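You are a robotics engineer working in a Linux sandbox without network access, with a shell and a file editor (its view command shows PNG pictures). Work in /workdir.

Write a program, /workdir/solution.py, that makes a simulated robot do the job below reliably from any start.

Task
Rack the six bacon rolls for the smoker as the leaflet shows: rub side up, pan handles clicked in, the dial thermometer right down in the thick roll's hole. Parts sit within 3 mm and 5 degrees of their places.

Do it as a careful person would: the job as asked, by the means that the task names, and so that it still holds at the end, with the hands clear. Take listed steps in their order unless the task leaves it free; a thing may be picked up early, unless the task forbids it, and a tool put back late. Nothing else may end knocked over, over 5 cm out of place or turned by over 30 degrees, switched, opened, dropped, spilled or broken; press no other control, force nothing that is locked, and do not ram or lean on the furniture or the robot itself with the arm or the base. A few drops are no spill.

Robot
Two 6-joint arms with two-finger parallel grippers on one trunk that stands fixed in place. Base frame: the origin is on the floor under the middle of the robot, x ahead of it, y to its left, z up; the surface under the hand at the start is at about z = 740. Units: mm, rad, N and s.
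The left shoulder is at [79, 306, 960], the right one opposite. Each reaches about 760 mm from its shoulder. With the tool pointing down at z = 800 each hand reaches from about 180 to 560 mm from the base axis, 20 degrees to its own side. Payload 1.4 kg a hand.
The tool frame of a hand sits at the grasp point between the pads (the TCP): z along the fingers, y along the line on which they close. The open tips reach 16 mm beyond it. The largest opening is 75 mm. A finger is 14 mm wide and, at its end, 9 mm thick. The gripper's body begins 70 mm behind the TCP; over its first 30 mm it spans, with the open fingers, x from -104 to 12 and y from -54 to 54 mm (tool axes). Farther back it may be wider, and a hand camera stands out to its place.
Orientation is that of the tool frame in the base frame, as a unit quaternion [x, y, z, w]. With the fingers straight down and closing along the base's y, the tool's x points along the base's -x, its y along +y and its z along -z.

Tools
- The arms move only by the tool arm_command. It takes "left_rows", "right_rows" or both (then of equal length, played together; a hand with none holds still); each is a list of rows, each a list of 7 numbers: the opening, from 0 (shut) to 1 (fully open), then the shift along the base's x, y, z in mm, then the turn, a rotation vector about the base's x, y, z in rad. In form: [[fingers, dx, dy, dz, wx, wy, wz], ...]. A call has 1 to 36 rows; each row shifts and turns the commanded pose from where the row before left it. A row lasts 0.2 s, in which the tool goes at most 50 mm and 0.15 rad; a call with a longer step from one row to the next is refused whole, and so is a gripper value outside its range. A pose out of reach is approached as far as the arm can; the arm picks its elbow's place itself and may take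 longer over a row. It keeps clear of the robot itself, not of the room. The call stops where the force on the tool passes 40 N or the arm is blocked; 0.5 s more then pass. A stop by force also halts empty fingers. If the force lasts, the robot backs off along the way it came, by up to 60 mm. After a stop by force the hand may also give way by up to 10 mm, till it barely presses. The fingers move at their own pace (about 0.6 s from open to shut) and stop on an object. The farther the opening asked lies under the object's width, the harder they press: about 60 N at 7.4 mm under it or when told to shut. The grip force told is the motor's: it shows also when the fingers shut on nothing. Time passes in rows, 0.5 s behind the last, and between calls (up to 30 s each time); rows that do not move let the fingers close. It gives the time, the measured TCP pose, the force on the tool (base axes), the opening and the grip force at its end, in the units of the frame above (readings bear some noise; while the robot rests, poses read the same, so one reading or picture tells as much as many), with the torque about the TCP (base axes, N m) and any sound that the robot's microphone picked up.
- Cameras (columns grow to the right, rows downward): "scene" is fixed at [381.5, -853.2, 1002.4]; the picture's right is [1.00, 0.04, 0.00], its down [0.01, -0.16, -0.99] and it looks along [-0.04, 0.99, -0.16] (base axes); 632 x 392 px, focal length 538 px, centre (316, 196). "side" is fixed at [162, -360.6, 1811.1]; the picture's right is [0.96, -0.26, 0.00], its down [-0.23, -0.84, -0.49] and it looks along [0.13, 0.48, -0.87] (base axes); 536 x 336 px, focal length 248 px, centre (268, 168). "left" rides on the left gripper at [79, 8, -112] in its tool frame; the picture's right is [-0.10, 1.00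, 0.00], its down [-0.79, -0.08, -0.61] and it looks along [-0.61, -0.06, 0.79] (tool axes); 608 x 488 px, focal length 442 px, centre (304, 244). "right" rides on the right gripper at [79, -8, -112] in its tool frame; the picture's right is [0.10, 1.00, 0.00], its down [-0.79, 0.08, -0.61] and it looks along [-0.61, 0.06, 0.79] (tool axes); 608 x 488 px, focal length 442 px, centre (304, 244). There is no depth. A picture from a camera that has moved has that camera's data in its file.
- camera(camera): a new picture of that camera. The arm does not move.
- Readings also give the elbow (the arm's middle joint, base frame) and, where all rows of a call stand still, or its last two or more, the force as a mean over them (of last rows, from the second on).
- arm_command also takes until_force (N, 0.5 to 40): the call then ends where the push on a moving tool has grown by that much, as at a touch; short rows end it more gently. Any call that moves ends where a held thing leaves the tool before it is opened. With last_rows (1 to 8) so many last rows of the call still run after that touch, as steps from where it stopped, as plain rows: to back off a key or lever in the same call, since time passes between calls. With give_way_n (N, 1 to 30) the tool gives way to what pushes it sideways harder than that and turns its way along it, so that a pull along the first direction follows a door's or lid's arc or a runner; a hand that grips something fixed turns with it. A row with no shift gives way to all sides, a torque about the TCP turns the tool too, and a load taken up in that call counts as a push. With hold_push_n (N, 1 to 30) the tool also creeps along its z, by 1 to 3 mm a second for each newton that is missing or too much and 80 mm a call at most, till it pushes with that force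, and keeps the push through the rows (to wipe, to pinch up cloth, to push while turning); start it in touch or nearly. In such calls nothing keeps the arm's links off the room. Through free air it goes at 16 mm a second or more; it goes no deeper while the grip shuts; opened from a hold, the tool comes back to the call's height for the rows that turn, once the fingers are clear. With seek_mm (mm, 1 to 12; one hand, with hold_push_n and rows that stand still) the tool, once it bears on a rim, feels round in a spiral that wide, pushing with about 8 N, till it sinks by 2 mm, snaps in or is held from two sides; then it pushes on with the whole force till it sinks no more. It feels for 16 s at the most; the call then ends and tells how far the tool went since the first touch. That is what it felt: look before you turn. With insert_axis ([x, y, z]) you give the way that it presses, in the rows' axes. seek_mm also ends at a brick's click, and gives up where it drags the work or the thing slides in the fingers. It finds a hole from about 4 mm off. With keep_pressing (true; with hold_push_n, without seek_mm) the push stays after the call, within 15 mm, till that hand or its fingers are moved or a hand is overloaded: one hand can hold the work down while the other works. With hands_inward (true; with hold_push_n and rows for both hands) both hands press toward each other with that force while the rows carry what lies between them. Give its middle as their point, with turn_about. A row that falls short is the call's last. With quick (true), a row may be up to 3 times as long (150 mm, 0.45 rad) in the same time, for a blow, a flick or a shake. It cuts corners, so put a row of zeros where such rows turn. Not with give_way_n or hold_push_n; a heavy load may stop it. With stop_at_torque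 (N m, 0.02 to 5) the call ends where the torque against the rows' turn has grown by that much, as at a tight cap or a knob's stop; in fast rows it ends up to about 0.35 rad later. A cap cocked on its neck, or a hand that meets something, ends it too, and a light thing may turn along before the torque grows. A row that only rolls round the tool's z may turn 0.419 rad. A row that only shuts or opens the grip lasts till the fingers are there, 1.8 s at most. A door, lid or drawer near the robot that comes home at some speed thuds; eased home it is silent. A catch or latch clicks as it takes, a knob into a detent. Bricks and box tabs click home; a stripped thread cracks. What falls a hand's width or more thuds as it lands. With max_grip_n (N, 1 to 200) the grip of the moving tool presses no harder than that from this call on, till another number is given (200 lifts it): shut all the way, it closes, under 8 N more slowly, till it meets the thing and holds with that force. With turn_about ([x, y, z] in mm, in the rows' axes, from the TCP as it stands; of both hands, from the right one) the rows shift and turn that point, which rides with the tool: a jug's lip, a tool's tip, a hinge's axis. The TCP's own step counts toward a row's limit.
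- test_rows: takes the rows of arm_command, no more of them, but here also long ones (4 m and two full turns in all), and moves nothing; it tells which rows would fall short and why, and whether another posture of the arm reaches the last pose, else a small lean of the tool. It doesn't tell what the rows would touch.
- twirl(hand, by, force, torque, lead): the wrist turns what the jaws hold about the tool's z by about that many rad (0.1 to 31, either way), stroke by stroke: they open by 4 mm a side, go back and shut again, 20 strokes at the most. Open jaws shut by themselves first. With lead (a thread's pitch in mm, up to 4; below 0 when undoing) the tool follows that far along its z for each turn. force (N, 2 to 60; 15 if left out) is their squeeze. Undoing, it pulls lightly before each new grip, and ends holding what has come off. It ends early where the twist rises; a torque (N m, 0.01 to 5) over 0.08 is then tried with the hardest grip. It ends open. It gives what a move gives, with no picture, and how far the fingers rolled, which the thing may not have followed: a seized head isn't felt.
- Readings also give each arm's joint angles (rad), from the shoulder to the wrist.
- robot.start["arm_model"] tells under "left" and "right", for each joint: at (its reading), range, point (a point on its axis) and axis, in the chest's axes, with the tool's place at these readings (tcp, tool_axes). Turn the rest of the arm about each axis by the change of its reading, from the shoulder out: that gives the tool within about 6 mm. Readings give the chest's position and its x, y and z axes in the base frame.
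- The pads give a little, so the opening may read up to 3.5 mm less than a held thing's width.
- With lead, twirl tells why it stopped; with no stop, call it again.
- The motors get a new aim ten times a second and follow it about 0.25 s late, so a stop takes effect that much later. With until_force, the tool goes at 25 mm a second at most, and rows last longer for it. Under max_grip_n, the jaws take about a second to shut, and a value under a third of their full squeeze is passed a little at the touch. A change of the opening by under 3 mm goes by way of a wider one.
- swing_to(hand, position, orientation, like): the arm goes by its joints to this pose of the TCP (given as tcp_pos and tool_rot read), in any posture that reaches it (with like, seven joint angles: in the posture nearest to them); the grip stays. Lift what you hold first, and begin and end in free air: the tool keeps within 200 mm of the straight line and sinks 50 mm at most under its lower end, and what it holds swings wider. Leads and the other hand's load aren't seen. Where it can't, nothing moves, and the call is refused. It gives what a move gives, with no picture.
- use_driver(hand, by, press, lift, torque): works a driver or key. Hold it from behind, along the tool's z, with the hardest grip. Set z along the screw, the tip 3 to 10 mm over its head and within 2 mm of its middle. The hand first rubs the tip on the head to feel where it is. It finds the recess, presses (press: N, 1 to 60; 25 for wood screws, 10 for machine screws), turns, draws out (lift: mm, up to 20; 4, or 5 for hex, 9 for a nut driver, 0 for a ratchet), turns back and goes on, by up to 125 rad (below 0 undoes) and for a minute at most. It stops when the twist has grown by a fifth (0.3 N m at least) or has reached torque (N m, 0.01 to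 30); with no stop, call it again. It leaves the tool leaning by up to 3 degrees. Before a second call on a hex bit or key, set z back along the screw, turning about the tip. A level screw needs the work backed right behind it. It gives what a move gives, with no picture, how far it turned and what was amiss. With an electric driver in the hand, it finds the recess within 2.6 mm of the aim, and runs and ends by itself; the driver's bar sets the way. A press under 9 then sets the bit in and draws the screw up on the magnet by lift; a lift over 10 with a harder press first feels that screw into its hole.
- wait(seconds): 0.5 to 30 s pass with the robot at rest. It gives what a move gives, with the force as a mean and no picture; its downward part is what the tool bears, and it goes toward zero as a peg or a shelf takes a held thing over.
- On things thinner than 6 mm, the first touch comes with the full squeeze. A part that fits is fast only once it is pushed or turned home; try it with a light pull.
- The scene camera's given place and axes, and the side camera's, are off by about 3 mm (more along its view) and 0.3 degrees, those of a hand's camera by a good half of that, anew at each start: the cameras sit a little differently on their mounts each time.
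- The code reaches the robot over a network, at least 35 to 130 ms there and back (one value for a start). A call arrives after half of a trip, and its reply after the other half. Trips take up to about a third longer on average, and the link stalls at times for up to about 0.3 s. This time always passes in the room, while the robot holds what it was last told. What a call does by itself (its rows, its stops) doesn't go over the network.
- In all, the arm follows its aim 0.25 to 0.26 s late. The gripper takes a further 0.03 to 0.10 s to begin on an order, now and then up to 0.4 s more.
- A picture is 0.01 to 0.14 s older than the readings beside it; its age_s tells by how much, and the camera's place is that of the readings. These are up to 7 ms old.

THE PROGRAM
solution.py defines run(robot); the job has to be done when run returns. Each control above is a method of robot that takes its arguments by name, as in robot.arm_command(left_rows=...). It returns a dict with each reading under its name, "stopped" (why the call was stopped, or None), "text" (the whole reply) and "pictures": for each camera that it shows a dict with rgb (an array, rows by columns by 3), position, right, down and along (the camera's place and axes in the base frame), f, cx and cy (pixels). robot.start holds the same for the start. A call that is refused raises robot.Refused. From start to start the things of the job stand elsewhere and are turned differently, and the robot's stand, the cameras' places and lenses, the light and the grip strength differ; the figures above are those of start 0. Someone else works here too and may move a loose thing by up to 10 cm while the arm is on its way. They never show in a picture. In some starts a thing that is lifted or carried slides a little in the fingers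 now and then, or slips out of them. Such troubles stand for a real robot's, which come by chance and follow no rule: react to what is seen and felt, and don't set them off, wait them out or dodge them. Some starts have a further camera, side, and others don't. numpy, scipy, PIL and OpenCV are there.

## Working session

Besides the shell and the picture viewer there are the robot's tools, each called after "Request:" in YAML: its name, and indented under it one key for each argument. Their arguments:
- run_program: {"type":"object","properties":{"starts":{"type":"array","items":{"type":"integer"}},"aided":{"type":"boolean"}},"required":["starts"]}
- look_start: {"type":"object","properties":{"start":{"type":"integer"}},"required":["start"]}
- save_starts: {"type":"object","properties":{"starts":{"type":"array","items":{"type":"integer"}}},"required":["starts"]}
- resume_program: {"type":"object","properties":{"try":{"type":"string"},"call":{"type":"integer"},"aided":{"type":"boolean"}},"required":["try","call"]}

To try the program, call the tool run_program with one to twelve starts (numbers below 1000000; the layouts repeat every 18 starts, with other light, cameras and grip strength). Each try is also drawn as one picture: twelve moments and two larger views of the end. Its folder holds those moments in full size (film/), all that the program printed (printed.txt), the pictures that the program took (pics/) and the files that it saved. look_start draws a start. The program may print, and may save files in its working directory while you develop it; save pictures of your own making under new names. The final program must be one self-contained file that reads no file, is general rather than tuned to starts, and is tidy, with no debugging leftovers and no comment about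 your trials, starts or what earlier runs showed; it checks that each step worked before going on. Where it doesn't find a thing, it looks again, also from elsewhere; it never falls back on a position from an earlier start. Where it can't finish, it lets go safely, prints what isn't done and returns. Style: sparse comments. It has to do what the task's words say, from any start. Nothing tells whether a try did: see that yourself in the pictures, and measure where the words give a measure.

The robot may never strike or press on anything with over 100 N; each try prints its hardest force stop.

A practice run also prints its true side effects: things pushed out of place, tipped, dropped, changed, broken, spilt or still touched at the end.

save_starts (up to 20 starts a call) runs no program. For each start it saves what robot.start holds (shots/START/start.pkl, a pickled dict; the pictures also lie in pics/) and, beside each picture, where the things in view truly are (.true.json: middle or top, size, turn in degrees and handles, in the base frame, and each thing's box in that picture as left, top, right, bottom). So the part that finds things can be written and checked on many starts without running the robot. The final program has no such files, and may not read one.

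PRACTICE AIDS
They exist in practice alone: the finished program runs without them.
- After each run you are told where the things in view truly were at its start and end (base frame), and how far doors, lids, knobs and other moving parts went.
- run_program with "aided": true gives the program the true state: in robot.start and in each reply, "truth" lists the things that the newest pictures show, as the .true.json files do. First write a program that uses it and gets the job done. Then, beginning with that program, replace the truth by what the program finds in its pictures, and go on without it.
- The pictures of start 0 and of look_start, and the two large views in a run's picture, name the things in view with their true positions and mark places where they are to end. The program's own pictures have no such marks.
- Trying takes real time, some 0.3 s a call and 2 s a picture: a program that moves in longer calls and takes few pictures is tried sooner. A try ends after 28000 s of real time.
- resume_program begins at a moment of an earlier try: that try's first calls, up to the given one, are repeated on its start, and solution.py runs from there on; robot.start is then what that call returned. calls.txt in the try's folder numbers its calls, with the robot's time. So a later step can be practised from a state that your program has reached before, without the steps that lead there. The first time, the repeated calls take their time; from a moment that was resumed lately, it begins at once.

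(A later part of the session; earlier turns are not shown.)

```bash
cd /workdir && ls -la . src dev tmp | head -150 && wc src/*.py
```

```text
.:
total 136
drwxr-xr-x 10 agent agent  4096 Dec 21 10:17 .
drwxr-xr-x 22 root  root   4096 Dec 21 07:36 ..
drwx------  3 agent agent  4096 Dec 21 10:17 .config
drwxr-xr-x  2 agent agent  4096 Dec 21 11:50 dev
drwxr-xr-x  2 agent agent  4096 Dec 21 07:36 pics
drwxr-xr-x 46 agent agent  4096 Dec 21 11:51 runs
drwxr-xr-x 26 agent agent  4096 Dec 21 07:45 shots
-rw-r--r--  1 agent agent 95040 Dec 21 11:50 solution.py
drwxr-xr-x  2 agent agent  4096 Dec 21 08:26 src
drwxr-xr-x  3 agent agent  4096 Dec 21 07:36 start0
drwxr-xr-x  3 agent agent  4096 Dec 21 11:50 tmp

dev:
total 192
drwxr-xr-x  2 agent agent  4096 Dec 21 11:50 .
drwxr-xr-x 10 agent agent  4096 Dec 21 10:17 ..
-rw-r--r--  1 agent agent  2991 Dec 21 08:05 ba.py
-rw-r--r--  1 agent agent   371 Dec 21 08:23 build.py
-rw-r--r--  1 agent agent   394 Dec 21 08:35 ed.py
-rw-r--r--  1 agent agent  2768 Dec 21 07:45 explore_head.py
-rw-r--r--  1 agent agent  6166 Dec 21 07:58 geo.py
-rw-r--r--  1 agent agent  1784 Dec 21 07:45 kin0.py
-rw-r--r--  1 agent agent   273 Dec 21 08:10 layouts.py
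-rw-r--r--  1 agent agent 88251 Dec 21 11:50 main.py
-rw-r--r--  1 agent agent  3192 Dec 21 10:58 replay.py
-rw-r--r--  1 agent agent  1724 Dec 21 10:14 resume.py
-rw-r--r--  1 agent agent  3959 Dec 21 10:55 roll.txt
-rw-r--r--  1 agent agent  5170 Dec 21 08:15 rollbuild.py
-rw-r--r--  1 agent agent  2781 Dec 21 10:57 rolldata.py
-rw-r--r--  1 agent agent  1176 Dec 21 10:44 rolleval.py
-rw-r--r--  1 agent agent  4778 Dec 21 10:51 rollfit.py
-rw-r--r--  1 agent agent   948 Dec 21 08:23 rolltable.py
-rwxr-xr-x  1 agent agent   274 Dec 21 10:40 seg.sh
-rw-r--r--  1 agent agent  1901 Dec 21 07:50 sfm.py
-rw-r--r--  1 agent agent  5583 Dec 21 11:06 tail.py
-rw-r--r--  1 agent agent  1238 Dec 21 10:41 track.py
-rw-r--r--  1 agent agent  1598 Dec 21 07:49 util.py

src:
total 104
drwxr-xr-x  2 agent agent  4096 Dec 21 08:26 .
drwxr-xr-x 10 agent agent  4096 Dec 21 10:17 ..
-rw-r--r--  1 agent agent  6143 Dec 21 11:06 a_base.py
-rw-r--r--  1 agent agent 11816 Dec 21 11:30 b_shapes.py
-rw-r--r--  1 agent agent 16709 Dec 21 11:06 c_vision.py
-rw-r--r--  1 agent agent 15827 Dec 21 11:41 d_world.py
-rw-r--r--  1 agent agent  6314 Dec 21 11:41 e_plan.py
-rw-r--r--  1 agent agent 10239 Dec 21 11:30 f_hands.py
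-rw-r--r--  1 agent agent 17252 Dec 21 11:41 g_job.py

tmp:
total 35888
drwxr-xr-x  3 agent agent    4096 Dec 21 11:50 .
drwxr-xr-x 10 agent agent    4096 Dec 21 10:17 ..
-rw-r--r--  1 agent agent   12027 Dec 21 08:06 C3.pkl
-rw-r--r--  1 agent agent    6488 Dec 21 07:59 C4.pkl
-rw-r--r--  1 agent agent  358568 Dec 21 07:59 C4cov.pkl
-rw-r--r--  1 agent agent  601280 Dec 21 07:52 M4.npy
-rw-r--r--  1 agent agent     892 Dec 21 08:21 a.py
-rw-r--r--  1 agent agent     611 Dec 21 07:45 a2.py
-rw-r--r--  1 agent agent     429 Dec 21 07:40 b.py
-rw-r--r--  1 agent agent     623 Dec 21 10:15 b1.py
-rw-r--r--  1 agent agent     416 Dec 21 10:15 b2.py
-rw-r--r--  1 agent agent    1481 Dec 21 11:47 body.py
-rw-r--r--  1 agent agent     343 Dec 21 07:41 c.py
-rw-r--r--  1 agent agent     437 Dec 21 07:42 crop.py
-rw-r--r--  1 agent agent     478 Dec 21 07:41 d.py
-rw-r--r--  1 agent agent    6789 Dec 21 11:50 data.py
-rw-r--r--  1 agent agent     685 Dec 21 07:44 e.py
-rw-r--r--  1 agent agent     195 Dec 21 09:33 e1.py
-rw-r--r--  1 agent agent    1635 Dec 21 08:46 e2.py
-rw-r--r--  1 agent agent     565 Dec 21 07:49 f.py
-rw-r--r--  1 agent agent     955 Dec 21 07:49 g.py
-rw-r--r--  1 agent agent     360 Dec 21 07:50 h.py
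-rw-r--r--  1 agent agent     873 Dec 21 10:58 h1.py
-rw-r--r--  1 agent agent    1000 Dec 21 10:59 h2.py
-rw-r--r--  1 agent agent  348923 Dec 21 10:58 hd_a.pkl
-rw-r--r--  1 agent agent  475270 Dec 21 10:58 hd_b.pkl
-rw-r--r--  1 agent agent    2236 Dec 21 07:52 i.py
-rw-r--r--  1 agent agent     802 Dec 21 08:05 j.py
-rw-r--r--  1 agent agent    1796 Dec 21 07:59 k.py
-rw-r--r--  1 agent agent     311 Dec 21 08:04 l.py
-rw-r--r--  1 agent agent 3676087 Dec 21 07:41 left0.png
-rw-r--r--  1 agent agent 3579030 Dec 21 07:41 left1.png
-rw-r--r--  1 agent agent  453530 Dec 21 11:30 m.png
-rw-r--r--  1 agent agent  648291 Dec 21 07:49 m1.png
-rw-r--r--  1 agent agent  602734 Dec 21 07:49 m2.png
-rw-r--r--  1 agent agent  296832 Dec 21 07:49 mask_left.npy
-rw-r--r--  1 agent agent  296832 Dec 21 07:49 mask_right.npy
-rw-r--r--  1 agent agent     619 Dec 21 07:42 mont.py
-rw-r--r--  1 agent agent    1761 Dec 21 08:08 n.py
-rw-r--r--  1 agent agent    1930 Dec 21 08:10 o.py
-rw-r--r--  1 agent agent     134 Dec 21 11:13 p1.txt
-rw-r--r--  1 agent agent     100 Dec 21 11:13 p2.txt
-rw-r--r--  1 agent agent    1794 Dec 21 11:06 plan1.py
-rw-r--r--  1 agent agent     759 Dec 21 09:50 plan2.py
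-rw-r--r--  1 agent agent     781 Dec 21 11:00 pn.py
-rw-r--r--  1 agent agent     750 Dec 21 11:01 probe.py
-rw-r--r--  1 agent agent     345 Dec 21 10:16 prof.py
-rw-r--r--  1 agent agent 2276316 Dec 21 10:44 rd_a.pkl
-rw-r--r--  1 agent agent 1914911 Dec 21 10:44 rd_b.pkl
-rw-r--r--  1 agent agent  104648 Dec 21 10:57 re.npy
-rw-r--r--  1 agent agent 3568030 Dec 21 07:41 right0.png
-rw-r--r--  1 agent agent 3622421 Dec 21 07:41 right1.png
-rw-r--r--  1 agent agent  236503 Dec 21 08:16 roll1.pkl
-rw-r--r--  1 agent agent   41187 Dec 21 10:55 roll2.pkl
-rw-r--r--  1 agent agent    3959 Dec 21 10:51 roll_v1.txt
-rw-r--r--  1 agent agent 3397086 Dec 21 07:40 scene0.png
-rw-r--r--  1 agent agent 3396012 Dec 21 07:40 scene1.png
-rw-r--r--  1 agent agent 3279269 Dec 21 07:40 side0.png
-rw-r--r--  1 agent agent 3275197 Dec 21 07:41 side1.png
drwxr-xr-x  2 agent agent    4096 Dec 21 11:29 src_019
-rw-r--r--  1 agent agent     949 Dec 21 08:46 t1.py
-rw-r--r--  1 agent agent     897 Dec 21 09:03 t2.py
-rw-r--r--  1 agent agent     952 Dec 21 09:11 t3.py
-rw-r--r--  1 agent agent    1327 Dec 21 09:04 t4.py
-rw-r--r--  1 agent agent     504 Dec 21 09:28 t5.py
-rw-r--r--  1 agent agent     729 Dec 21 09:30 t6.py
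-rw-r--r--  1 agent agent    1384 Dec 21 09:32 t7.py
-rw-r--r--  1 agent agent     206 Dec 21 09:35 t8.py
-rw-r--r--  1 agent agent   28536 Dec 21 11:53 top.txt
-rw-r--r--  1 agent agent    1033 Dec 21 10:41 trk.py
-rw-r--r--  1 agent agent     840 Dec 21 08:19 x.py
-rw-r--r--  1 agent agent     551 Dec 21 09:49 xs.py
  193   862  6143 src/a_base.py
  234  1691 11816 src/b_shapes.py
  316  2168 16709 src/c_vision.py
  351  1857 15827 src/d_world.py
  136   806  6314 src/e_plan.py
  212  1136 10239 src/f_hands.py
  381  1814 17252 src/g_job.py
 1823 10334 84300 total
```

```bash
cd /workdir && cat src/a_base.py src/b_shapes.py src/c_vision.py
```

```text
"""Racks six bacon rolls in the drip pan, sets the thermometer and clicks in the handles.

Known shapes are matched to the hand cameras' pictures. A Kalman filter turns the matches into
poses of the things and into corrections of the arms' readings. Units: mm, rad, N.
"""
import itertools
import re
from collections import Counter
from contextlib import suppress
from dataclasses import dataclass, field

import cv2
import numpy as np
from scipy.ndimage import gaussian_filter1d, maximum_filter1d
from scipy.spatial import ConvexHull
from scipy.spatial.transform import Rotation

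TABLE = 740.0
SIDE = {"left": 1, "right": -1}
FULL_OPENING = 75.0


class Stuck(Exception):
    """The job cannot go on."""


# ---------------------------------------------------------------- poses (4 x 4, or stacks of them)

def pose(R=np.eye(3), p=(0, 0, 0)):
    R, p = np.asarray(R, float), np.asarray(p, float)
    M = np.zeros(np.broadcast_shapes(R.shape[:-2], p.shape[:-1]) + (4, 4))
    M[..., :3, :3], M[..., :3, 3], M[..., 3, 3] = R, p, 1
    return M


def shift(x=0, y=0, z=0):
    return pose(p=(x, y, z))


def turn(axis, angle):
    i, j = (axis + 1) % 3, (axis + 2) % 3
    M = pose(p=np.zeros(np.shape(angle) + (3,)))
    M[..., i, i] = M[..., j, j] = np.cos(angle)
    M[..., j, i], M[..., i, j] = np.sin(angle), -np.sin(angle)
    return M


def rx(angle):
    return turn(0, angle)


def ry(angle):
    return turn(1, angle)


def rz(angle):
    return turn(2, angle)


def degrees(first, last, step):
    return np.radians(np.arange(first, last + step / 2, step))


def inv(M):
    R = M[..., :3, :3].swapaxes(-1, -2)
    return pose(R, -(R @ M[..., :3, 3:])[..., 0])


def apply(M, points):
    return points @ M[..., :3, :3].swapaxes(-1, -2) + M[..., None, :3, 3]


def chain(*stacks):
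    """All products of one pose from each stack."""
    out = np.eye(4)[None]
    for stack in stacks:
        out = (out[:, None] @ np.reshape(stack, (-1, 4, 4))).reshape(-1, 4, 4)
    return out


def twist(v):
    v = np.array(v, float)
    return pose(Rotation.from_rotvec(v[..., 3:]).as_matrix(), v[..., :3])


def untwist(M):
    return np.concatenate([M[..., :3, 3], Rotation.from_matrix(M[..., :3, :3]).as_rotvec()], -1)


def adjoint(M):
    R = M[:3, :3]
    return np.block([[R, np.cross(M[:3, 3], R.T).T], [np.zeros((3, 3)), R]])


def gap(A, B):
    """Distance and angle between two poses."""
    v = untwist(inv(A) @ B)
    return norm(v[..., :3]), norm(v[..., 3:])


def norm(v):
    return np.sqrt(np.einsum("...i,...i", v, v))


def unit(v):
    return v / np.maximum(norm(v), 1e-9)[..., None]


def ramp(x, low, high):
    return np.clip((x - low) / (high - low), 0, 1)


def grid(*axes):
    return np.array(list(itertools.product(*axes)), float)


def box_distance(points, boxes):
    """To the nearest box. A box is its middle, its half size and its corner radius."""
    out = abs(points[..., None, :] - boxes[:, :3]) - boxes[:, 3:6] + boxes[:, 6:]
    return (norm(np.maximum(out, 0)) + np.minimum(out.max(-1), 0) - boxes[:, 6]).min(-1)


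def spread(*sigmas):
    return np.diag(np.square(np.hstack(sigmas), dtype=float))


# ---------------------------------------------------------------- the arms

DOWN = ry(np.pi)
JOINT_LOW = np.array([-2.58, -1.536, 0.58, -1.536, -1.536, -2.059])
JOINT_HIGH = np.array([2.58, 2.059, 3.054, 1.536, 1.536, 2.059])
WRIST_TO_TCP = (43.8, 0, 166.4)
TRUNK = np.array([(0, 0, TABLE, 148, 414, 108, 0)]
                 + [(60, 300 * s, 930, 42, 42, 100, 30) for s in SIDE.values()])
CAMERA = {hand: pose(p=(79, 7.7 * s, -112.4)) @ rz(s * 0.0974) @ ry(-0.6585) @ rz(np.pi / 2)
          for hand, s in SIDE.items()}


def shoulder(hand):
    return np.array([60, 300 * SIDE[hand], 960.0])


def forward(hand, q):
    q = np.moveaxis(q, -1, 0)
    return (shift(*shoulder(hand)) @ rz(q[0]) @ shift(20) @ ry(q[1]) @ shift(z=264) @ ry(q[2])
            @ shift(-60, 0, 245) @ ry(q[3]) @ shift(z=73.9) @ rx(q[4]) @ rz(q[5])
            @ shift(*WRIST_TO_TCP))


def backward(hand, M):
    """Joint angles for tool poses; out of reach, the elbow's angle falls below its limit."""
    wrist = M[..., :3, 3] - M[..., :3, :3] @ WRIST_TO_TCP - shoulder(hand)
    q0 = np.arctan2(wrist[..., 1], wrist[..., 0])
    A = rz(-q0) @ M
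    pitch = np.arctan2(A[..., 0, 2], A[..., 2, 2]) % (2 * np.pi)
    r = norm(wrist[..., :2]) - 20 - 73.9 * np.sin(pitch)
    z = wrist[..., 2] - 73.9 * np.cos(pitch)
    upper, fore = 264, np.hypot(245, 60)
    c = (r * r + z * z - upper ** 2 - fore ** 2) / (2 * upper * fore)
    bend = np.arccos(np.clip(c, -1, 1))
    q1 = np.arctan2(r, z) - np.arctan2(fore * np.sin(bend), upper + fore * np.cos(bend))
    q2 = bend + np.arctan2(60, 245) - 100 * np.maximum(c - 1, 0)
    return np.stack([q0, q1, q2, pitch - q1 - q2, -np.arcsin(np.clip(A[..., 1, 2], -1, 1)),
                     np.arctan2(A[..., 1, 0], A[..., 1, 1])], -1)


def finger(opening, side, tip):
    """Points on one wedge-shaped finger, in the tool frame."""
    z = np.array([16, 9, 2, -5, -12, -19, -26, -33, -39, -45, -52, -70])
    back = np.interp(-z, (-16, 30, 52), (-7, -50, -104))
    thickness = np.interp(-z, (-16, 0, 52), (tip, 9, 23))
    return np.vstack([np.c_[x, side * (opening / 2 + y), z] for y in (0 * z, thickness)
                      for x in (7 - np.minimum(z, 0) / 25, back, back / 2)])


def hand_points(hand, opening):
    palm = grid(np.linspace(-104, 12, 6), np.linspace(-56, 56, 6), [-70])
    wrist = grid((-104, -46, 12), (-56, 0, 56), (-100, -135))
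    camera = apply(CAMERA[hand], grid((-22, 0, 22), (-20, 0, 20), (-24, 4)))
    return np.vstack([finger(opening, 1, 9), finger(opening, -1, 9), palm, wrist, camera])


def joint_room(q):
    return np.minimum(q - JOINT_LOW, JOINT_HIGH - q).min(-1)


def allowed(hand, q):
    """Whether the robot lets the hand come as near to its trunk as in these postures."""
    tools, points = forward(hand, q), hand_points(hand, 70)
    near, out = tools[:, 0, 3] < 360, np.ones(len(q), bool)
    corners = points[ConvexHull(points).vertices]
    out[near] = box_distance(apply(tools[near], corners), TRUNK).min(1) > 21
    return out


# ---------------------------------------------------------------- the things' shapes
# A row of edges: point, tangent, the two faces' normals, colour step outward, wire radius, and
# whether it shows only as an outline.

UP = (0, 0, 1)
BLUE_INSIDE, RED_INSIDE = (0, .7, 0), (0, -.35, -1)
BRIGHT_INSIDE, DARK_INSIDE = (-.7, .7, 0), (.7, 0, 0)


def edge_rows(points, tangent, face=(0, 0, 0), other=None, step=(0, 0, 0), radius=0, outline=0):
    parts = points, tangent, face, face if other is None else other, step
    n = len(points)
    return np.hstack([np.broadcast_to(p, (n, 3)) for p in parts] + [[[radius, outline]] * n])


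def line(a, b, n, **kind):
    a, b = np.array(a, float), np.array(b, float)
    return edge_rows(a + np.linspace(0, 1, n + 2)[1:-1, None] * (b - a), unit(b - a), **kind)


def circle(middle, r, n, face=UP, rim=False, **kind):
    axes = rz(np.arange(n) * 2 * np.pi / n)[:, :3]
    return edge_rows(middle + r * axes[..., 0], axes[..., 1] * face[2], face=face,
                     other=axes[..., 0] if rim else None, **kind)


def rectangle(middle, x, y, n, top=True, **kind):
    corners = np.add(middle, [(x, -y, 0), (x, y, 0), (-x, y, 0), (-x, -y, 0)])
    return np.vstack([line(a, b, n, face=np.cross(unit(b - a), UP), other=UP if top else None,
                           **kind) for a, b in zip(corners, np.roll(corners, -1, 0))])


def moved_edges(M, edges):
    directions = edges[:, 3:12].reshape(-1, 3, 3) @ M[:3, :3].T
    return np.c_[apply(M, edges[:, :3]), directions.reshape(-1, 9), edges[:, 12:]]


def border(x, y, z, n):
    return rectangle((0, 0, z), x, y, n)[:, :3]


def plate_marks(colour, x, y, z):
    return [(colour, 1, border(x - 9, y - 9, z, 6)), (colour, -1, border(x + 9, y + 9, z, 6)),
            (colour, 1, grid((-x / 2, 0, x / 2), (-y / 2, 0, y / 2), [z]))]


@dataclass(eq=False)
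class Shape:
    name: str
    count: int
    edges: np.ndarray
    boxes: list
    marks: list                 # (colour, weight, points) by which it is searched for
    rests: list                 # (pose, its uncertainty) in which it is searched for
    period: float = 180         # degrees of yaw after which its marks repeat
    two_way: bool = False       # the same when turned end for end
    variants: np.ndarray = None  # turns of the thing that its marks do not tell apart
    blur: tuple = (.15, .003, .002)  # mm, rad and share of the distance that a match is off
    good: float = .65           # least quality of a match
    solid: bool = True
    skin: np.ndarray = None     # surface points, normals and colours
    grasps: np.ndarray = None   # tool poses in the thing's frame
    widths: np.ndarray = None
    dislike: np.ndarray = 0     # cost of each grasp
    squeeze: float = 200
    depth: float = 12           # how far it goes down into its place
    plugs: bool = False         # it has pins that go into holes
    glimpse: float = .2         # least share of it that must be in sight for a match
    hull: np.ndarray = field(init=False)

    def __post_init__(self):
        self.boxes = np.array(self.boxes, float)
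        self.hull = np.vstack([b[:3] + grid(*[np.linspace(-h, h, int(2 + h / 14))
                                              for h in b[3:6] - b[6] / 4]) for b in self.boxes])
        if self.variants is None:
            self.variants = np.eye(4)[None]
        if self.grasps is not None:
            self.widths = np.broadcast_to(self.widths, len(self.grasps))
            self.dislike = np.broadcast_to(self.dislike, len(self.grasps))


FLAT = (12, 12, .1, .001, .001, .12)
LOOSE = (8, 8, 10, .25, .25, .2)
QUARTERS = rz(degrees(0, 270, 90))
HEADINGS = QUARTERS[::2]
PITCHES = ry(degrees(-52.5, 52.5, 7.5))
SOCKETS = grid((-40, 40), (-139, 139), [29.5])
PAN_FLOOR = 4
LYING = ry(1.86)                # a thermometer on its dial's rim and its tip
BLOCK = np.array([135, -90, 80])
HANDLE_BLOCKS = grid([136], (-75, 75), [36])


def pan_shape():
    edges = [rectangle((0, 0, 22.6), 123, 128, 26, step=BLUE_INSIDE, outline=1),
             rectangle((0, 0, .9), 122.4, 126.4, 26, top=False, step=BLUE_INSIDE)]
    edges += [circle(s, 7.5, 12, step=BRIGHT_INSIDE) for s in SOCKETS]
    edges += [circle(s - (0, 0, 1.4), 3, 8, step=DARK_INSIDE) for s in SOCKETS]
    boxes = [(0, 0, 2, 122, 126, 2, 0)] + [(x, y, 15, 7.5, 7.5, 15, 2) for x, y, _ in SOCKETS]
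    for s in (-1, 1):
        boxes += [(121.3 * s, 0, 11.3, 1.7, 128, 11.3, 0), (0, 126.3 * s, 11.3, 123, 1.7, 11.3, 0)]
    return Shape("pan", 1, np.vstack(edges), boxes, plate_marks("blue", 123, 128, 12),
                 [(shift(z=TABLE), FLAT)], period=90, two_way=True, variants=QUARTERS[:2],
                 blur=(.15, .001, .001), glimpse=.04)


def rack_board_shape():
    edges = [rectangle((0, 0, 8.7), 165, 140, 14, outline=1)]
    edges += [rectangle(b, 13, 55, 5) for b in HANDLE_BLOCKS]
    boxes = [(0, 0, 5, 165, 140, 5, 0)] + [(x, y, 23, 13, 55, 13, 0) for x, y, _ in HANDLE_BLOCKS]
    return Shape("rack board", 1, np.vstack(edges), boxes, plate_marks("wood", 165, 140, 9),
                 [(shift(z=TABLE), FLAT)], variants=QUARTERS, blur=(.5, .003, .002), good=.75)


def meat_board_shape():
    edges = [rectangle((0, 0, 9.5), 165, 122.5, 14, step=BRIGHT_INSIDE, outline=1),
             rectangle(BLOCK - (0, 0, 70), 20, 20, 4, top=False, step=DARK_INSIDE)]
    for x, y in grid((-1, 1), (-1, 1)):
        corner = BLOCK + (20 * x, 20 * y, 0)
        edges.append(line(corner - (0, 0, 70), corner, 5, face=(x, 0, 0), other=(0, y, 0),
                          outline=1))
    boxes = [(0, 0, 5, 165, 122.5, 5, 0), (*BLOCK[:2], 45, 20, 20, 35, 0)]
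    return Shape("meat board", 1, np.vstack(edges), boxes, plate_marks("white", 165, 122.5, 9),
                 [(shift(z=TABLE), FLAT)], variants=HEADINGS, blur=(.5, .003, .002), good=.75)


def rack_shape():
    wires, boxes = [], []
    for s in (-1, 1):
        wires += [((55 * s, -119.2, 2), (55 * s, 119.2, 2), 18),
                  ((-55, 119.2 * s, 2), (55, 119.2 * s, 2), 8),
                  ((-27, 39 * s, 25), (27, 39 * s, 25), 5)]
        boxes += [(55 * s, 0, 2, 2, 121, 2, 2), (0, 119.2 * s, 2, 57, 2, 2, 2),
                  (0, 39 * s, 24, 29, 3, 3, 2), (27 * s, 0, 11.8, 2, 100, 2, 2),
                  (0, 117 * s, 14, 29, 3, 13, 2)]
        for y in (-78, 0, 78):
            wires.append(((27 * s, y - 16.3, 11.8), (27 * s, y + 16.3, 11.8), 4))
            wires += [((27 * s, y + 16.3 * u, 11.8), (27 * s, y + 39 * u, 25), 3) for u in (-1, 1)]
    edges = np.vstack([line(*w, radius=2) for w in wires])
    marks = [("steel", 1, edges[:, :3]),
             ("steel", -1, grid((-42, 0, 42), np.linspace(-100, 100, 8), [6]))]
    leaning = [ry(a) @ DOWN @ shift(z=-8.5 - 5 * abs(np.sin(a))) for a in degrees(-40, 40, 5)]
    grasps = chain(shift(z=11.8) @ rz(np.pi / 2), HEADINGS, leaning)
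    return Shape("rack", 2, edges, boxes, marks,
                 [(shift(z=TABLE + 10), (6, 6, .5, .004, .004, .08)), (shift(z=TABLE + 8), LOOSE)],
                 two_way=True, blur=(.2, .003, .003), solid=False, grasps=grasps, widths=58, depth=19, glimpse=.1)


def handle_shape():
    grip = 72
    edges = [line((-28, 0, grip), (28, 0, grip), 16, radius=8.9, step=RED_INSIDE)]
    boxes = [(0, 0, grip, 29, 9, 9, 8)]
    ends = np.vstack([circle((0, 0, z), r, 18, step=RED_INSIDE, outline=1)
                      for z, r in ((0, 7.4), (-1.5, 8.9))])
    outward = unit(ends[:18, :3])
    ends[:18, 9:12] = ends[18:, 6:9] = unit(outward + UP)
    ends[18:, 9:12] = outward
    bend = apply(shift(34, 0, grip - 6) @ ry(degrees(0, 90, 30)), [(0, 0, 6)])[:, 0]
    leg = [moved_edges(shift(29, 0, grip) @ ry(np.pi / 2), ends), circle((40, 0, 24), 5.9, 12),
           line((40, 0, 24), bend[-1], 9, radius=3), line((40, 0, 2), (40, 0, 21), 4, radius=3)]
    leg += [line(a, b, 1, radius=3) for a, b in zip(bend, bend[1:])]
    for M in HEADINGS:
        edges.append(moved_edges(M, np.vstack(leg)))
        boxes.append((40 * M[0, 0], 0, 37, 3, 3, 37, 3))
    marks = [("red", 1, grid(np.linspace(-26, 26, 6), (-4, 4), [grip])),
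             ("red", -.5, border(38, 17, grip, 4))]
    grasps = chain(shift(z=grip), rx(degrees(-100, 100, 10)), HEADINGS, PITCHES,
                   DOWN @ shift(z=-6))
    rests = [(shift(z=TABLE + 14), (8, 8, 1, .05, .02, .2))]
    return Shape("handle", 2, np.vstack(edges), boxes, marks, rests, two_way=True,
                 blur=(.25, .008, .005), good=.58, grasps=grasps, widths=18.5, depth=21.5, plugs=True,
                 dislike=4 * ramp(abs(grasps[:, 0, 2]), .05, .4))


def thermometer_shape():
    under = (0, 0, -1)
    edges = [circle((0, 0, -.7), 23.3, 32, rim=True, outline=1), circle((0, 0, 0), 21.5, 32),
             circle((0, 0, -11), 23.3, 32, face=under, rim=True, outline=1),
             line((0, 0, -19), (0, 0, -76), 16, radius=2)]
    boxes = [(0, 0, -6, 23.5, 10, 6, 2), (0, 0, -6, 10, 23.5, 6, 2), (0, 0, -6, 19, 19, 6, 2),
< truncated lines 376-467 >
...(self, M, points):
        """How the points' pixels move with a small twist of the thing."""
        X = apply(M, points)
        d = (M[:2, :3] - (X[:, :2] / X[:, 2:])[..., None] * M[2, :3]) * self.f / X[:, 2:, None]
        return np.concatenate([d, np.cross(points[:, None], d)], 2)


class Picture(Lens):
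    def __init__(self, data, hand, opening):
        super().__init__(data, hand, opening)
        rgb = data["rgb"].astype(np.float32)
        grey = rgb[-60:, 150:-150].mean((0, 1))
        r, g, b = np.moveaxis(rgb * (grey.mean() / grey) * (62 / grey.mean()) ** .7, 2, 0)
        light = (r + g + b) / 3 + 12
        # Channels: brightness, orange against blue, red against green.
        self.colour = np.dstack([40 * np.log(light / 74), 90 * (r - b) / light,
                                 45 * (r + b - 2 * g) / light])
        self.blurred = {}

    def chroma(self, pixels):
        level = round(2 * np.log2(max(pixels, .7)))
        if level not in self.blurred:
            self.blurred[level] = cv2.GaussianBlur(self.colour[..., 1:], (0, 0), 2 ** (level / 2))
        return self.blurred[level]

    def likeness(self, colour):
        """From -1 to 1 for each pixel, 0 where it does not tell."""
        light, orange, red = np.moveaxis(cv2.GaussianBlur(self.colour, (0, 0), 1), 2, 0)
        meat = np.maximum(ramp(orange, 55, 70), ramp(red, 5, 11) * ramp(orange, 15, 30))
        if colour == "steel":
            tint = cv2.morphologyEx(abs(orange), cv2.MORPH_BLACKHAT, np.ones((15, 15)))
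            like = cv2.dilate(ramp(tint, 8, 22), np.ones((5, 5)))
        else:
            like = {"blue": ramp(-orange, 5, 25), "meat": meat,
                    "red": ramp(red, 20, 30) * ramp(orange, 65, 85),
                    "white": np.maximum(ramp(light, 15, 28) * ramp(-abs(orange - 5), -25, -15),
                                        meat / 2),
                    "wood": ramp(light, 8, 20) * ramp(orange, 15, 40) * (1 - meat)}[colour]
        return ((2 * like - 1) * (self.room[..., 0] > 0)).astype(np.float32)


def hidden(X, frames, halves):
    """Whether boxes (camera in each box's frame, half sizes) stand in front of points."""
    out, limit = np.zeros(len(X), bool), 1 - 3 / norm(X)
    middles = inv(frames)[:, :3, 3]
    along = (middles @ X.T / (X * X).sum(1)).clip(0, 1)
    aside = (middles ** 2).sum(1)[:, None] - along * (2 * middles @ X.T - along * (X * X).sum(1))
    for k in np.flatnonzero(aside.min(1, initial=np.inf) < (halves ** 2).sum(1)):
        rays = frames[k, :3, :3] @ X.T + 1e-9
        a, b = ((s * halves[k] - frames[k, :3, 3])[:, None] / rays for s in (-1, 1))
        near, far = np.minimum(a, b).max(0), np.maximum(a, b).min(0)
        out |= (near < far) & (near > 0) & (near < limit)
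    return out


def outline(picture, skin, M):
    """Edges where a smooth thing's surface turns out of sight."""
    X = apply(M, skin[:, :3])
    uv = picture.project(X)
    uv -= uv.mean(0)
    axes, _, _ = np.linalg.svd(uv.T @ uv)
    flat = uv @ axes
    flat /= flat.std(0)
    sector = np.floor(np.arctan2(flat[:, 0], flat[:, 1]) * 24 / np.pi)
    order = np.lexsort((-norm(flat), sector))
    pick = order[np.unique(sector[order], return_index=True)[1]]
    sight = unit(X[pick]) @ M[:3, :3]
    tangent = np.cross(skin[pick, 3:6], sight)
    return edge_rows(skin[pick, :3], unit(tangent))[norm(tangent) > .9]


class View:
    """What the picture holds around a shape's edges and skin, for a pose in the camera."""

    def __init__(self, picture, shape, M, blockers, reach):
        self.picture, self.reach, self.scale = picture, reach, picture.f / norm(M[:3, 3])
        edges, eye = shape.edges, inv(M)[:3, 3]
        if shape.skin is not None:
            edges = np.vstack([edges, outline(picture, shape.skin, M)])
        elif shape.solid:
            own = inv(M @ pose(p=shape.boxes[:, :3])), np.maximum(shape.boxes[:, 3:6] - 1.5, .1)
            blockers = [np.concatenate(pair) for pair in zip(blockers, own)]

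        def in_sight(points, margin):
            X = apply(M, points)
            return picture.shows(X, margin) & ~hidden(X, *blockers)

        sight = unit(eye - edges[:, :3])
        a, b = (sight * edges[:, 6:9]).sum(1), (sight * edges[:, 9:12]).sum(1)
        facing = np.where(edges[:, 16] > 0, a * b < 0,
                          (np.maximum(a, b) > .08) | ~edges[:, 6:9].any(1))
        along = (sight * edges[:, 3:6]).sum(1, keepdims=True)
        facing &= abs(along[:, 0]) < .99
        front = edges[:, :3] + 1.3 * edges[:, 15:16] * unit(sight - along * edges[:, 3:6])
        self.edges = edges[facing & in_sight(front, 3 + edges[:, 15] * self.scale)]
        self.share = len(self.edges) / max(facing.sum(), 1)
        self.skin = None
        if shape.skin is not None:
            slant = (unit(eye - shape.skin[:, :3]) * shape.skin[:, 3:6]).sum(1)
            keep = (slant > .35) & in_sight(shape.skin[:, :3], 2 * self.scale)
            self.share = keep.sum() / (slant > .35).sum()
            if keep.sum() < 30:
                self.edges = self.edges[:0]
            self.skin, self.slant = shape.skin[keep], slant[keep]
        self.empty = len(self.edges) < 8
        if not self.empty:
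            self.read_edges(M)
            if self.skin is not None:
                self.skin_uv = picture.project(apply(M, self.skin[:, :3]))
                self.skin_flow = picture.flow(M, self.skin[:, :3])

    def read_edges(self, M):
        """Edge strength across each edge, at half-pixel offsets within reach."""
        picture, edges = self.picture, self.edges
        X = apply(M, edges[:, :3])
        uv, flow = picture.project(X), picture.flow(M, edges[:, :3])
        along = unit((flow[..., :3] @ edges[:, 3:6, None])[..., 0])
        across = along[:, ::-1] * (1, -1)
        self.flow = (across[:, None] @ flow)[:, 0]
        outward = edges[:, 16] * (self.flow[:, :3] * (edges[:, 6:9] + edges[:, 9:12])).sum(1) > 0
        across[outward] *= -1
        self.flow[outward] *= -1
        ray = picture.project(X + edges[:, 15:16] * unit(np.cross(X, edges[:, 3:6] @ M[:3, :3].T)))
        half = abs(((ray - uv) * across).sum(1))
        span = int(self.reach + half.max() + 5)
        line_uv = uv[:, None] + np.arange(-span, span + .1, .5)[:, None] * across[:, None]
        colour = sum(sample(picture.colour, line_uv + k * along[:, None]) for k in (-1.5, 0, 1.5))
        slope = gaussian_filter1d(colour, 1.4, axis=1, order=1) * 2 / 3
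        step, free = edges[:, None, 12:15], picture.room_at(line_uv, X[:, None]) > 0
        self.offsets = np.arange(-self.reach, self.reach + .1, .5)
        row, sides = np.arange(len(edges))[:, None] + 0 * self.offsets, []
        for side in (-1, 1):
            signed = np.where(edges[:, 15:16] > 0, side, -1) * (slope * step).sum(2)
            strength = np.where(step.any(2), np.maximum(signed, 0), norm(slope))
            sides.append(sample(np.float32(np.sqrt(strength * free + 1) - 1),
                                np.dstack([2 * (self.offsets + side * half[:, None] + span), row])))
        self.strength = np.sqrt(sides[0] * sides[1])

    def best_twist(self, S):
        """Searches the twists that S allows, by rounds of random trials."""
        rng, L = np.random.default_rng(0), np.linalg.cholesky(S)
        J, rows = self.flow @ L, np.arange(len(self.flow))
        contrast = self.strength - gaussian_filter1d(self.strength, 16, axis=1)
        trials = rng.normal(size=(1500, 6)) * .9
        for width in (5, 3.5, 2.5, 1.5, 1):
            wide = gaussian_filter1d(maximum_filter1d(contrast, int(2 * width) + 1), width)
            wide[:, [0, -1]] = 0
            index = np.rint(2 * (trials @ J.T + self.reach)).astype(int)
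            score = wide[rows, index.clip(0, wide.shape[1] - 1)].sum(1) - (trials ** 2).sum(1)
            if self.skin is not None:
                some = slice(None, None, 1 + len(self.skin) // 130)
                uv = np.tensordot(np.float32(trials), np.float32(self.skin_flow[some] @ L), (1, 2))
                uv += np.float32(self.skin_uv[some])
                got, known = sample(self.picture.chroma(2 * self.scale), uv), self.skin[some, 6:]
                miss = sum(((got[..., c] - np.float32(known[:, c])) / noise) ** 2
                           for c, noise in enumerate((18, 6)))
                score += 200 * np.exp(-.5 * miss).mean(1)
            best = trials[np.argsort(-score)[:40]]
            step = np.linalg.cholesky(np.linalg.inv(4 * J.T @ J / len(J) / width ** 2
                                                    + 4 * np.eye(6)))
            trials = np.vstack([best, best.repeat(30, 0) + rng.normal(size=(1200, 6)) @ step.T])
        return L @ best[0]

    def equations(self, tolerance):
        """Normal equations for a twist towards the picture, and the match's quality."""
        s, rows = self.strength, np.arange(len(self.edges))
        peak = np.zeros_like(s)
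        peak[:, 1:-1] = s[:, 1:-1] * (s[:, 1:-1] >= np.maximum(s[:, :-2], s[:, 2:]))
        k = (peak * np.exp(-.5 * (self.offsets / 1.5 / tolerance) ** 2)).argmax(1)
        k = k.clip(1, s.shape[1] - 2)
        a, b, c = s[rows, k - 1], peak[rows, k], s[rows, k + 1]
        miss = self.offsets[k] + np.clip(.25 * (a - c) / np.minimum(a - 2 * b + c, -1e-6), -.3, .3)
        noise = max(.6, (.1 if self.skin is None else .5) * self.scale)
        weight = ramp(b, .3, 1.8) / (1 + (miss / max(tolerance, 1.5 * noise)) ** 2) ** 2
        J = self.flow * (weight / noise ** 2)[:, None]
        H, g = J.T @ self.flow, J.T @ miss
        quality = np.mean(ramp(b, .3, 1.2) * np.exp(-.5 * (miss / 2 / noise) ** 2))
        if self.skin is None:
            return H, g, quality
        image, likeness = self.picture.chroma(1.3 * self.scale), []
        seen = sample(image, self.skin_uv)
        slope = np.stack([sample(image, self.skin_uv + d) - sample(image, self.skin_uv - d)
                          for d in np.eye(2)], 2) / 2
        for channel, noise in enumerate((9, 2.5)):
            known, got = self.skin[:, 6 + channel], seen[:, channel]
            J = (slope[:, channel, None] @ self.skin_flow)[:, 0]
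            miss = known - got
            weight = self.slant / (1 + ((miss - np.median(miss)) / 1.5 / noise) ** 2)
            # The light may shift and scale each colour.
            light = np.c_[np.ones(len(known)), known, self.skin[:, 3:6]]
            both = np.c_[J, miss]
            both -= light @ np.linalg.solve(light.T * weight @ light + np.diag([0, 1e3, 5, 5, 5]),
                                            light.T * weight @ both)
            normal = both.T * weight @ both / noise ** 2 / 4
            H, g = H + normal[:6, :6], g + normal[:6, 6]
            likeness.append(1 - np.mean(np.minimum(miss ** 2, 3 * known.var() + 9 * noise ** 2))
                            / (2 * known.var() + 2 * noise ** 2))
        return H, g, .3 * quality + .7 * np.mean(likeness)


@dataclass
class Match:
    pose: np.ndarray            # in the camera
    covariance: np.ndarray
    quality: float
    share: float                # how much of the thing is in sight


def match(picture, shape, guess, S, blockers, least_share):
    """Fits a shape near a guess with covariance S; None if too little of it is in sight."""
    M, view = guess, View(picture, shape, guess, blockers, 6)
    if view.empty or view.share < least_share:
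        return None
    blur = np.sqrt(np.percentile((view.flow @ S * view.flow).sum(1), 90))
    for part in (1, .6, .25) if blur > 15 else (1, .25):
        if blur * part > 2 and not view.empty:
            view = View(picture, shape, M, blockers, int(min(3 * blur * part + 6, 60)))
            if not view.empty:
                M = M @ twist(view.best_twist(S * part ** 2))
    prior = np.linalg.inv(S)
    for tolerance in (4, 2.5, 1.5, 1.2, 1) + (1, 1) * (shape.skin is not None):
        view = View(picture, shape, M, blockers, 9)
        if view.empty:
            return None
        H, g, quality = view.equations(tolerance)
        if tolerance < 2 and quality < shape.good / 2:
            return Match(M, S, quality, view.share)
        last = M
        M = M @ twist(np.linalg.solve(H + prior, g - prior @ untwist(inv(guess) @ M)))
    R = np.linalg.inv(H + spread([1 / 40] * 3, [1 / .4] * 3))
    depth = last[:3, 3] @ last[:3, :3] * shape.blur[2]
    floor = spread([shape.blur[0]] * 3, [shape.blur[1]] * 3)
    floor[:3, :3] += np.outer(depth, depth)
    doubt = max(.85 / max(quality, .3), 1) ** 4 * max(.7 / view.share, 1)
    return Match(last @ twist(R @ g), R + doubt * floor, quality, view.share)


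def scan(picture, camera, shape, rest, taken, number):
    """The likeliest poses of a shape that lies somewhere as in rest, away from taken points."""
    marks = [(colour, weight, p) for colour, weight, points in shape.marks
             for p in apply(rest, points)]
    radius = max(norm(p[:2]) for _, _, p in marks)
    cell = 3 if radius < 150 else 5
    pad = int(radius / cell) + 2
    floor = grid(np.arange(120, 800, 20), np.arange(-740, 760, 20), [TABLE])
    X = apply(inv(camera), floor)
    floor = floor[picture.shows(X) & (X[:, 2] < 700), :2]
    if not len(floor):
        return []
    corner = floor.min(0) - pad * cell
    size = (np.ptp(floor, axis=0) / cell).astype(int) + 2 * pad + 1
    likeness = {colour: picture.likeness(colour) for colour, _, _ in shape.marks}
    K = np.array([[picture.f, 0, picture.centre[0]], [0, picture.f, picture.centre[1]], [0, 0, 1]])
    layers = {}
    for colour, z in {(colour, round(p[2] / 4)) for colour, _, p in marks}:
        plane = (inv(camera) @ shift(*corner, 4 * z))[:3, [1, 0, 3]] * (cell, cell, 1)
        layers[colour, z] = cv2.warpPerspective(cv2.GaussianBlur(likeness[colour], (0, 0), 1.5),
                                                K @ plane, size[::-1].tolist(),
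                                                flags=cv2.INTER_LINEAR | cv2.WARP_INVERSE_MAP)
    step = min(110 * cell / radius, 10)
    yaws = degrees(0, max(shape.period - step, 0), step)
    scores = np.zeros((len(yaws), size[0] - 2 * pad, size[1] - 2 * pad), np.float32)
    for score, R in zip(scores, rz(yaws)):
        for colour, weight, p in marks:
            i, j = np.rint(R[:2, :2] @ p[:2] / cell).astype(int) + pad
            score += weight * layers[colour, round(p[2] / 4)][i:i + len(score),
                                                              j:j + score.shape[1]]
    best, which = scores.max(0) / sum(abs(m[1]) for m in marks), scores.argmax(0)
    xy = corner + cell * (pad + np.moveaxis(np.indices(best.shape), 0, -1))
    for point in taken:
        best[norm(xy - point[:2]) < 25] = 0
    found = []
    while len(found) < number and best.max() > .3:
        i = np.unravel_index(best.argmax(), best.shape)
        found.append(shift(*xy[i]) @ rz(yaws[which[i]]) @ rest)
        best[norm(xy - xy[i]) < 35] = 0
    return found
```

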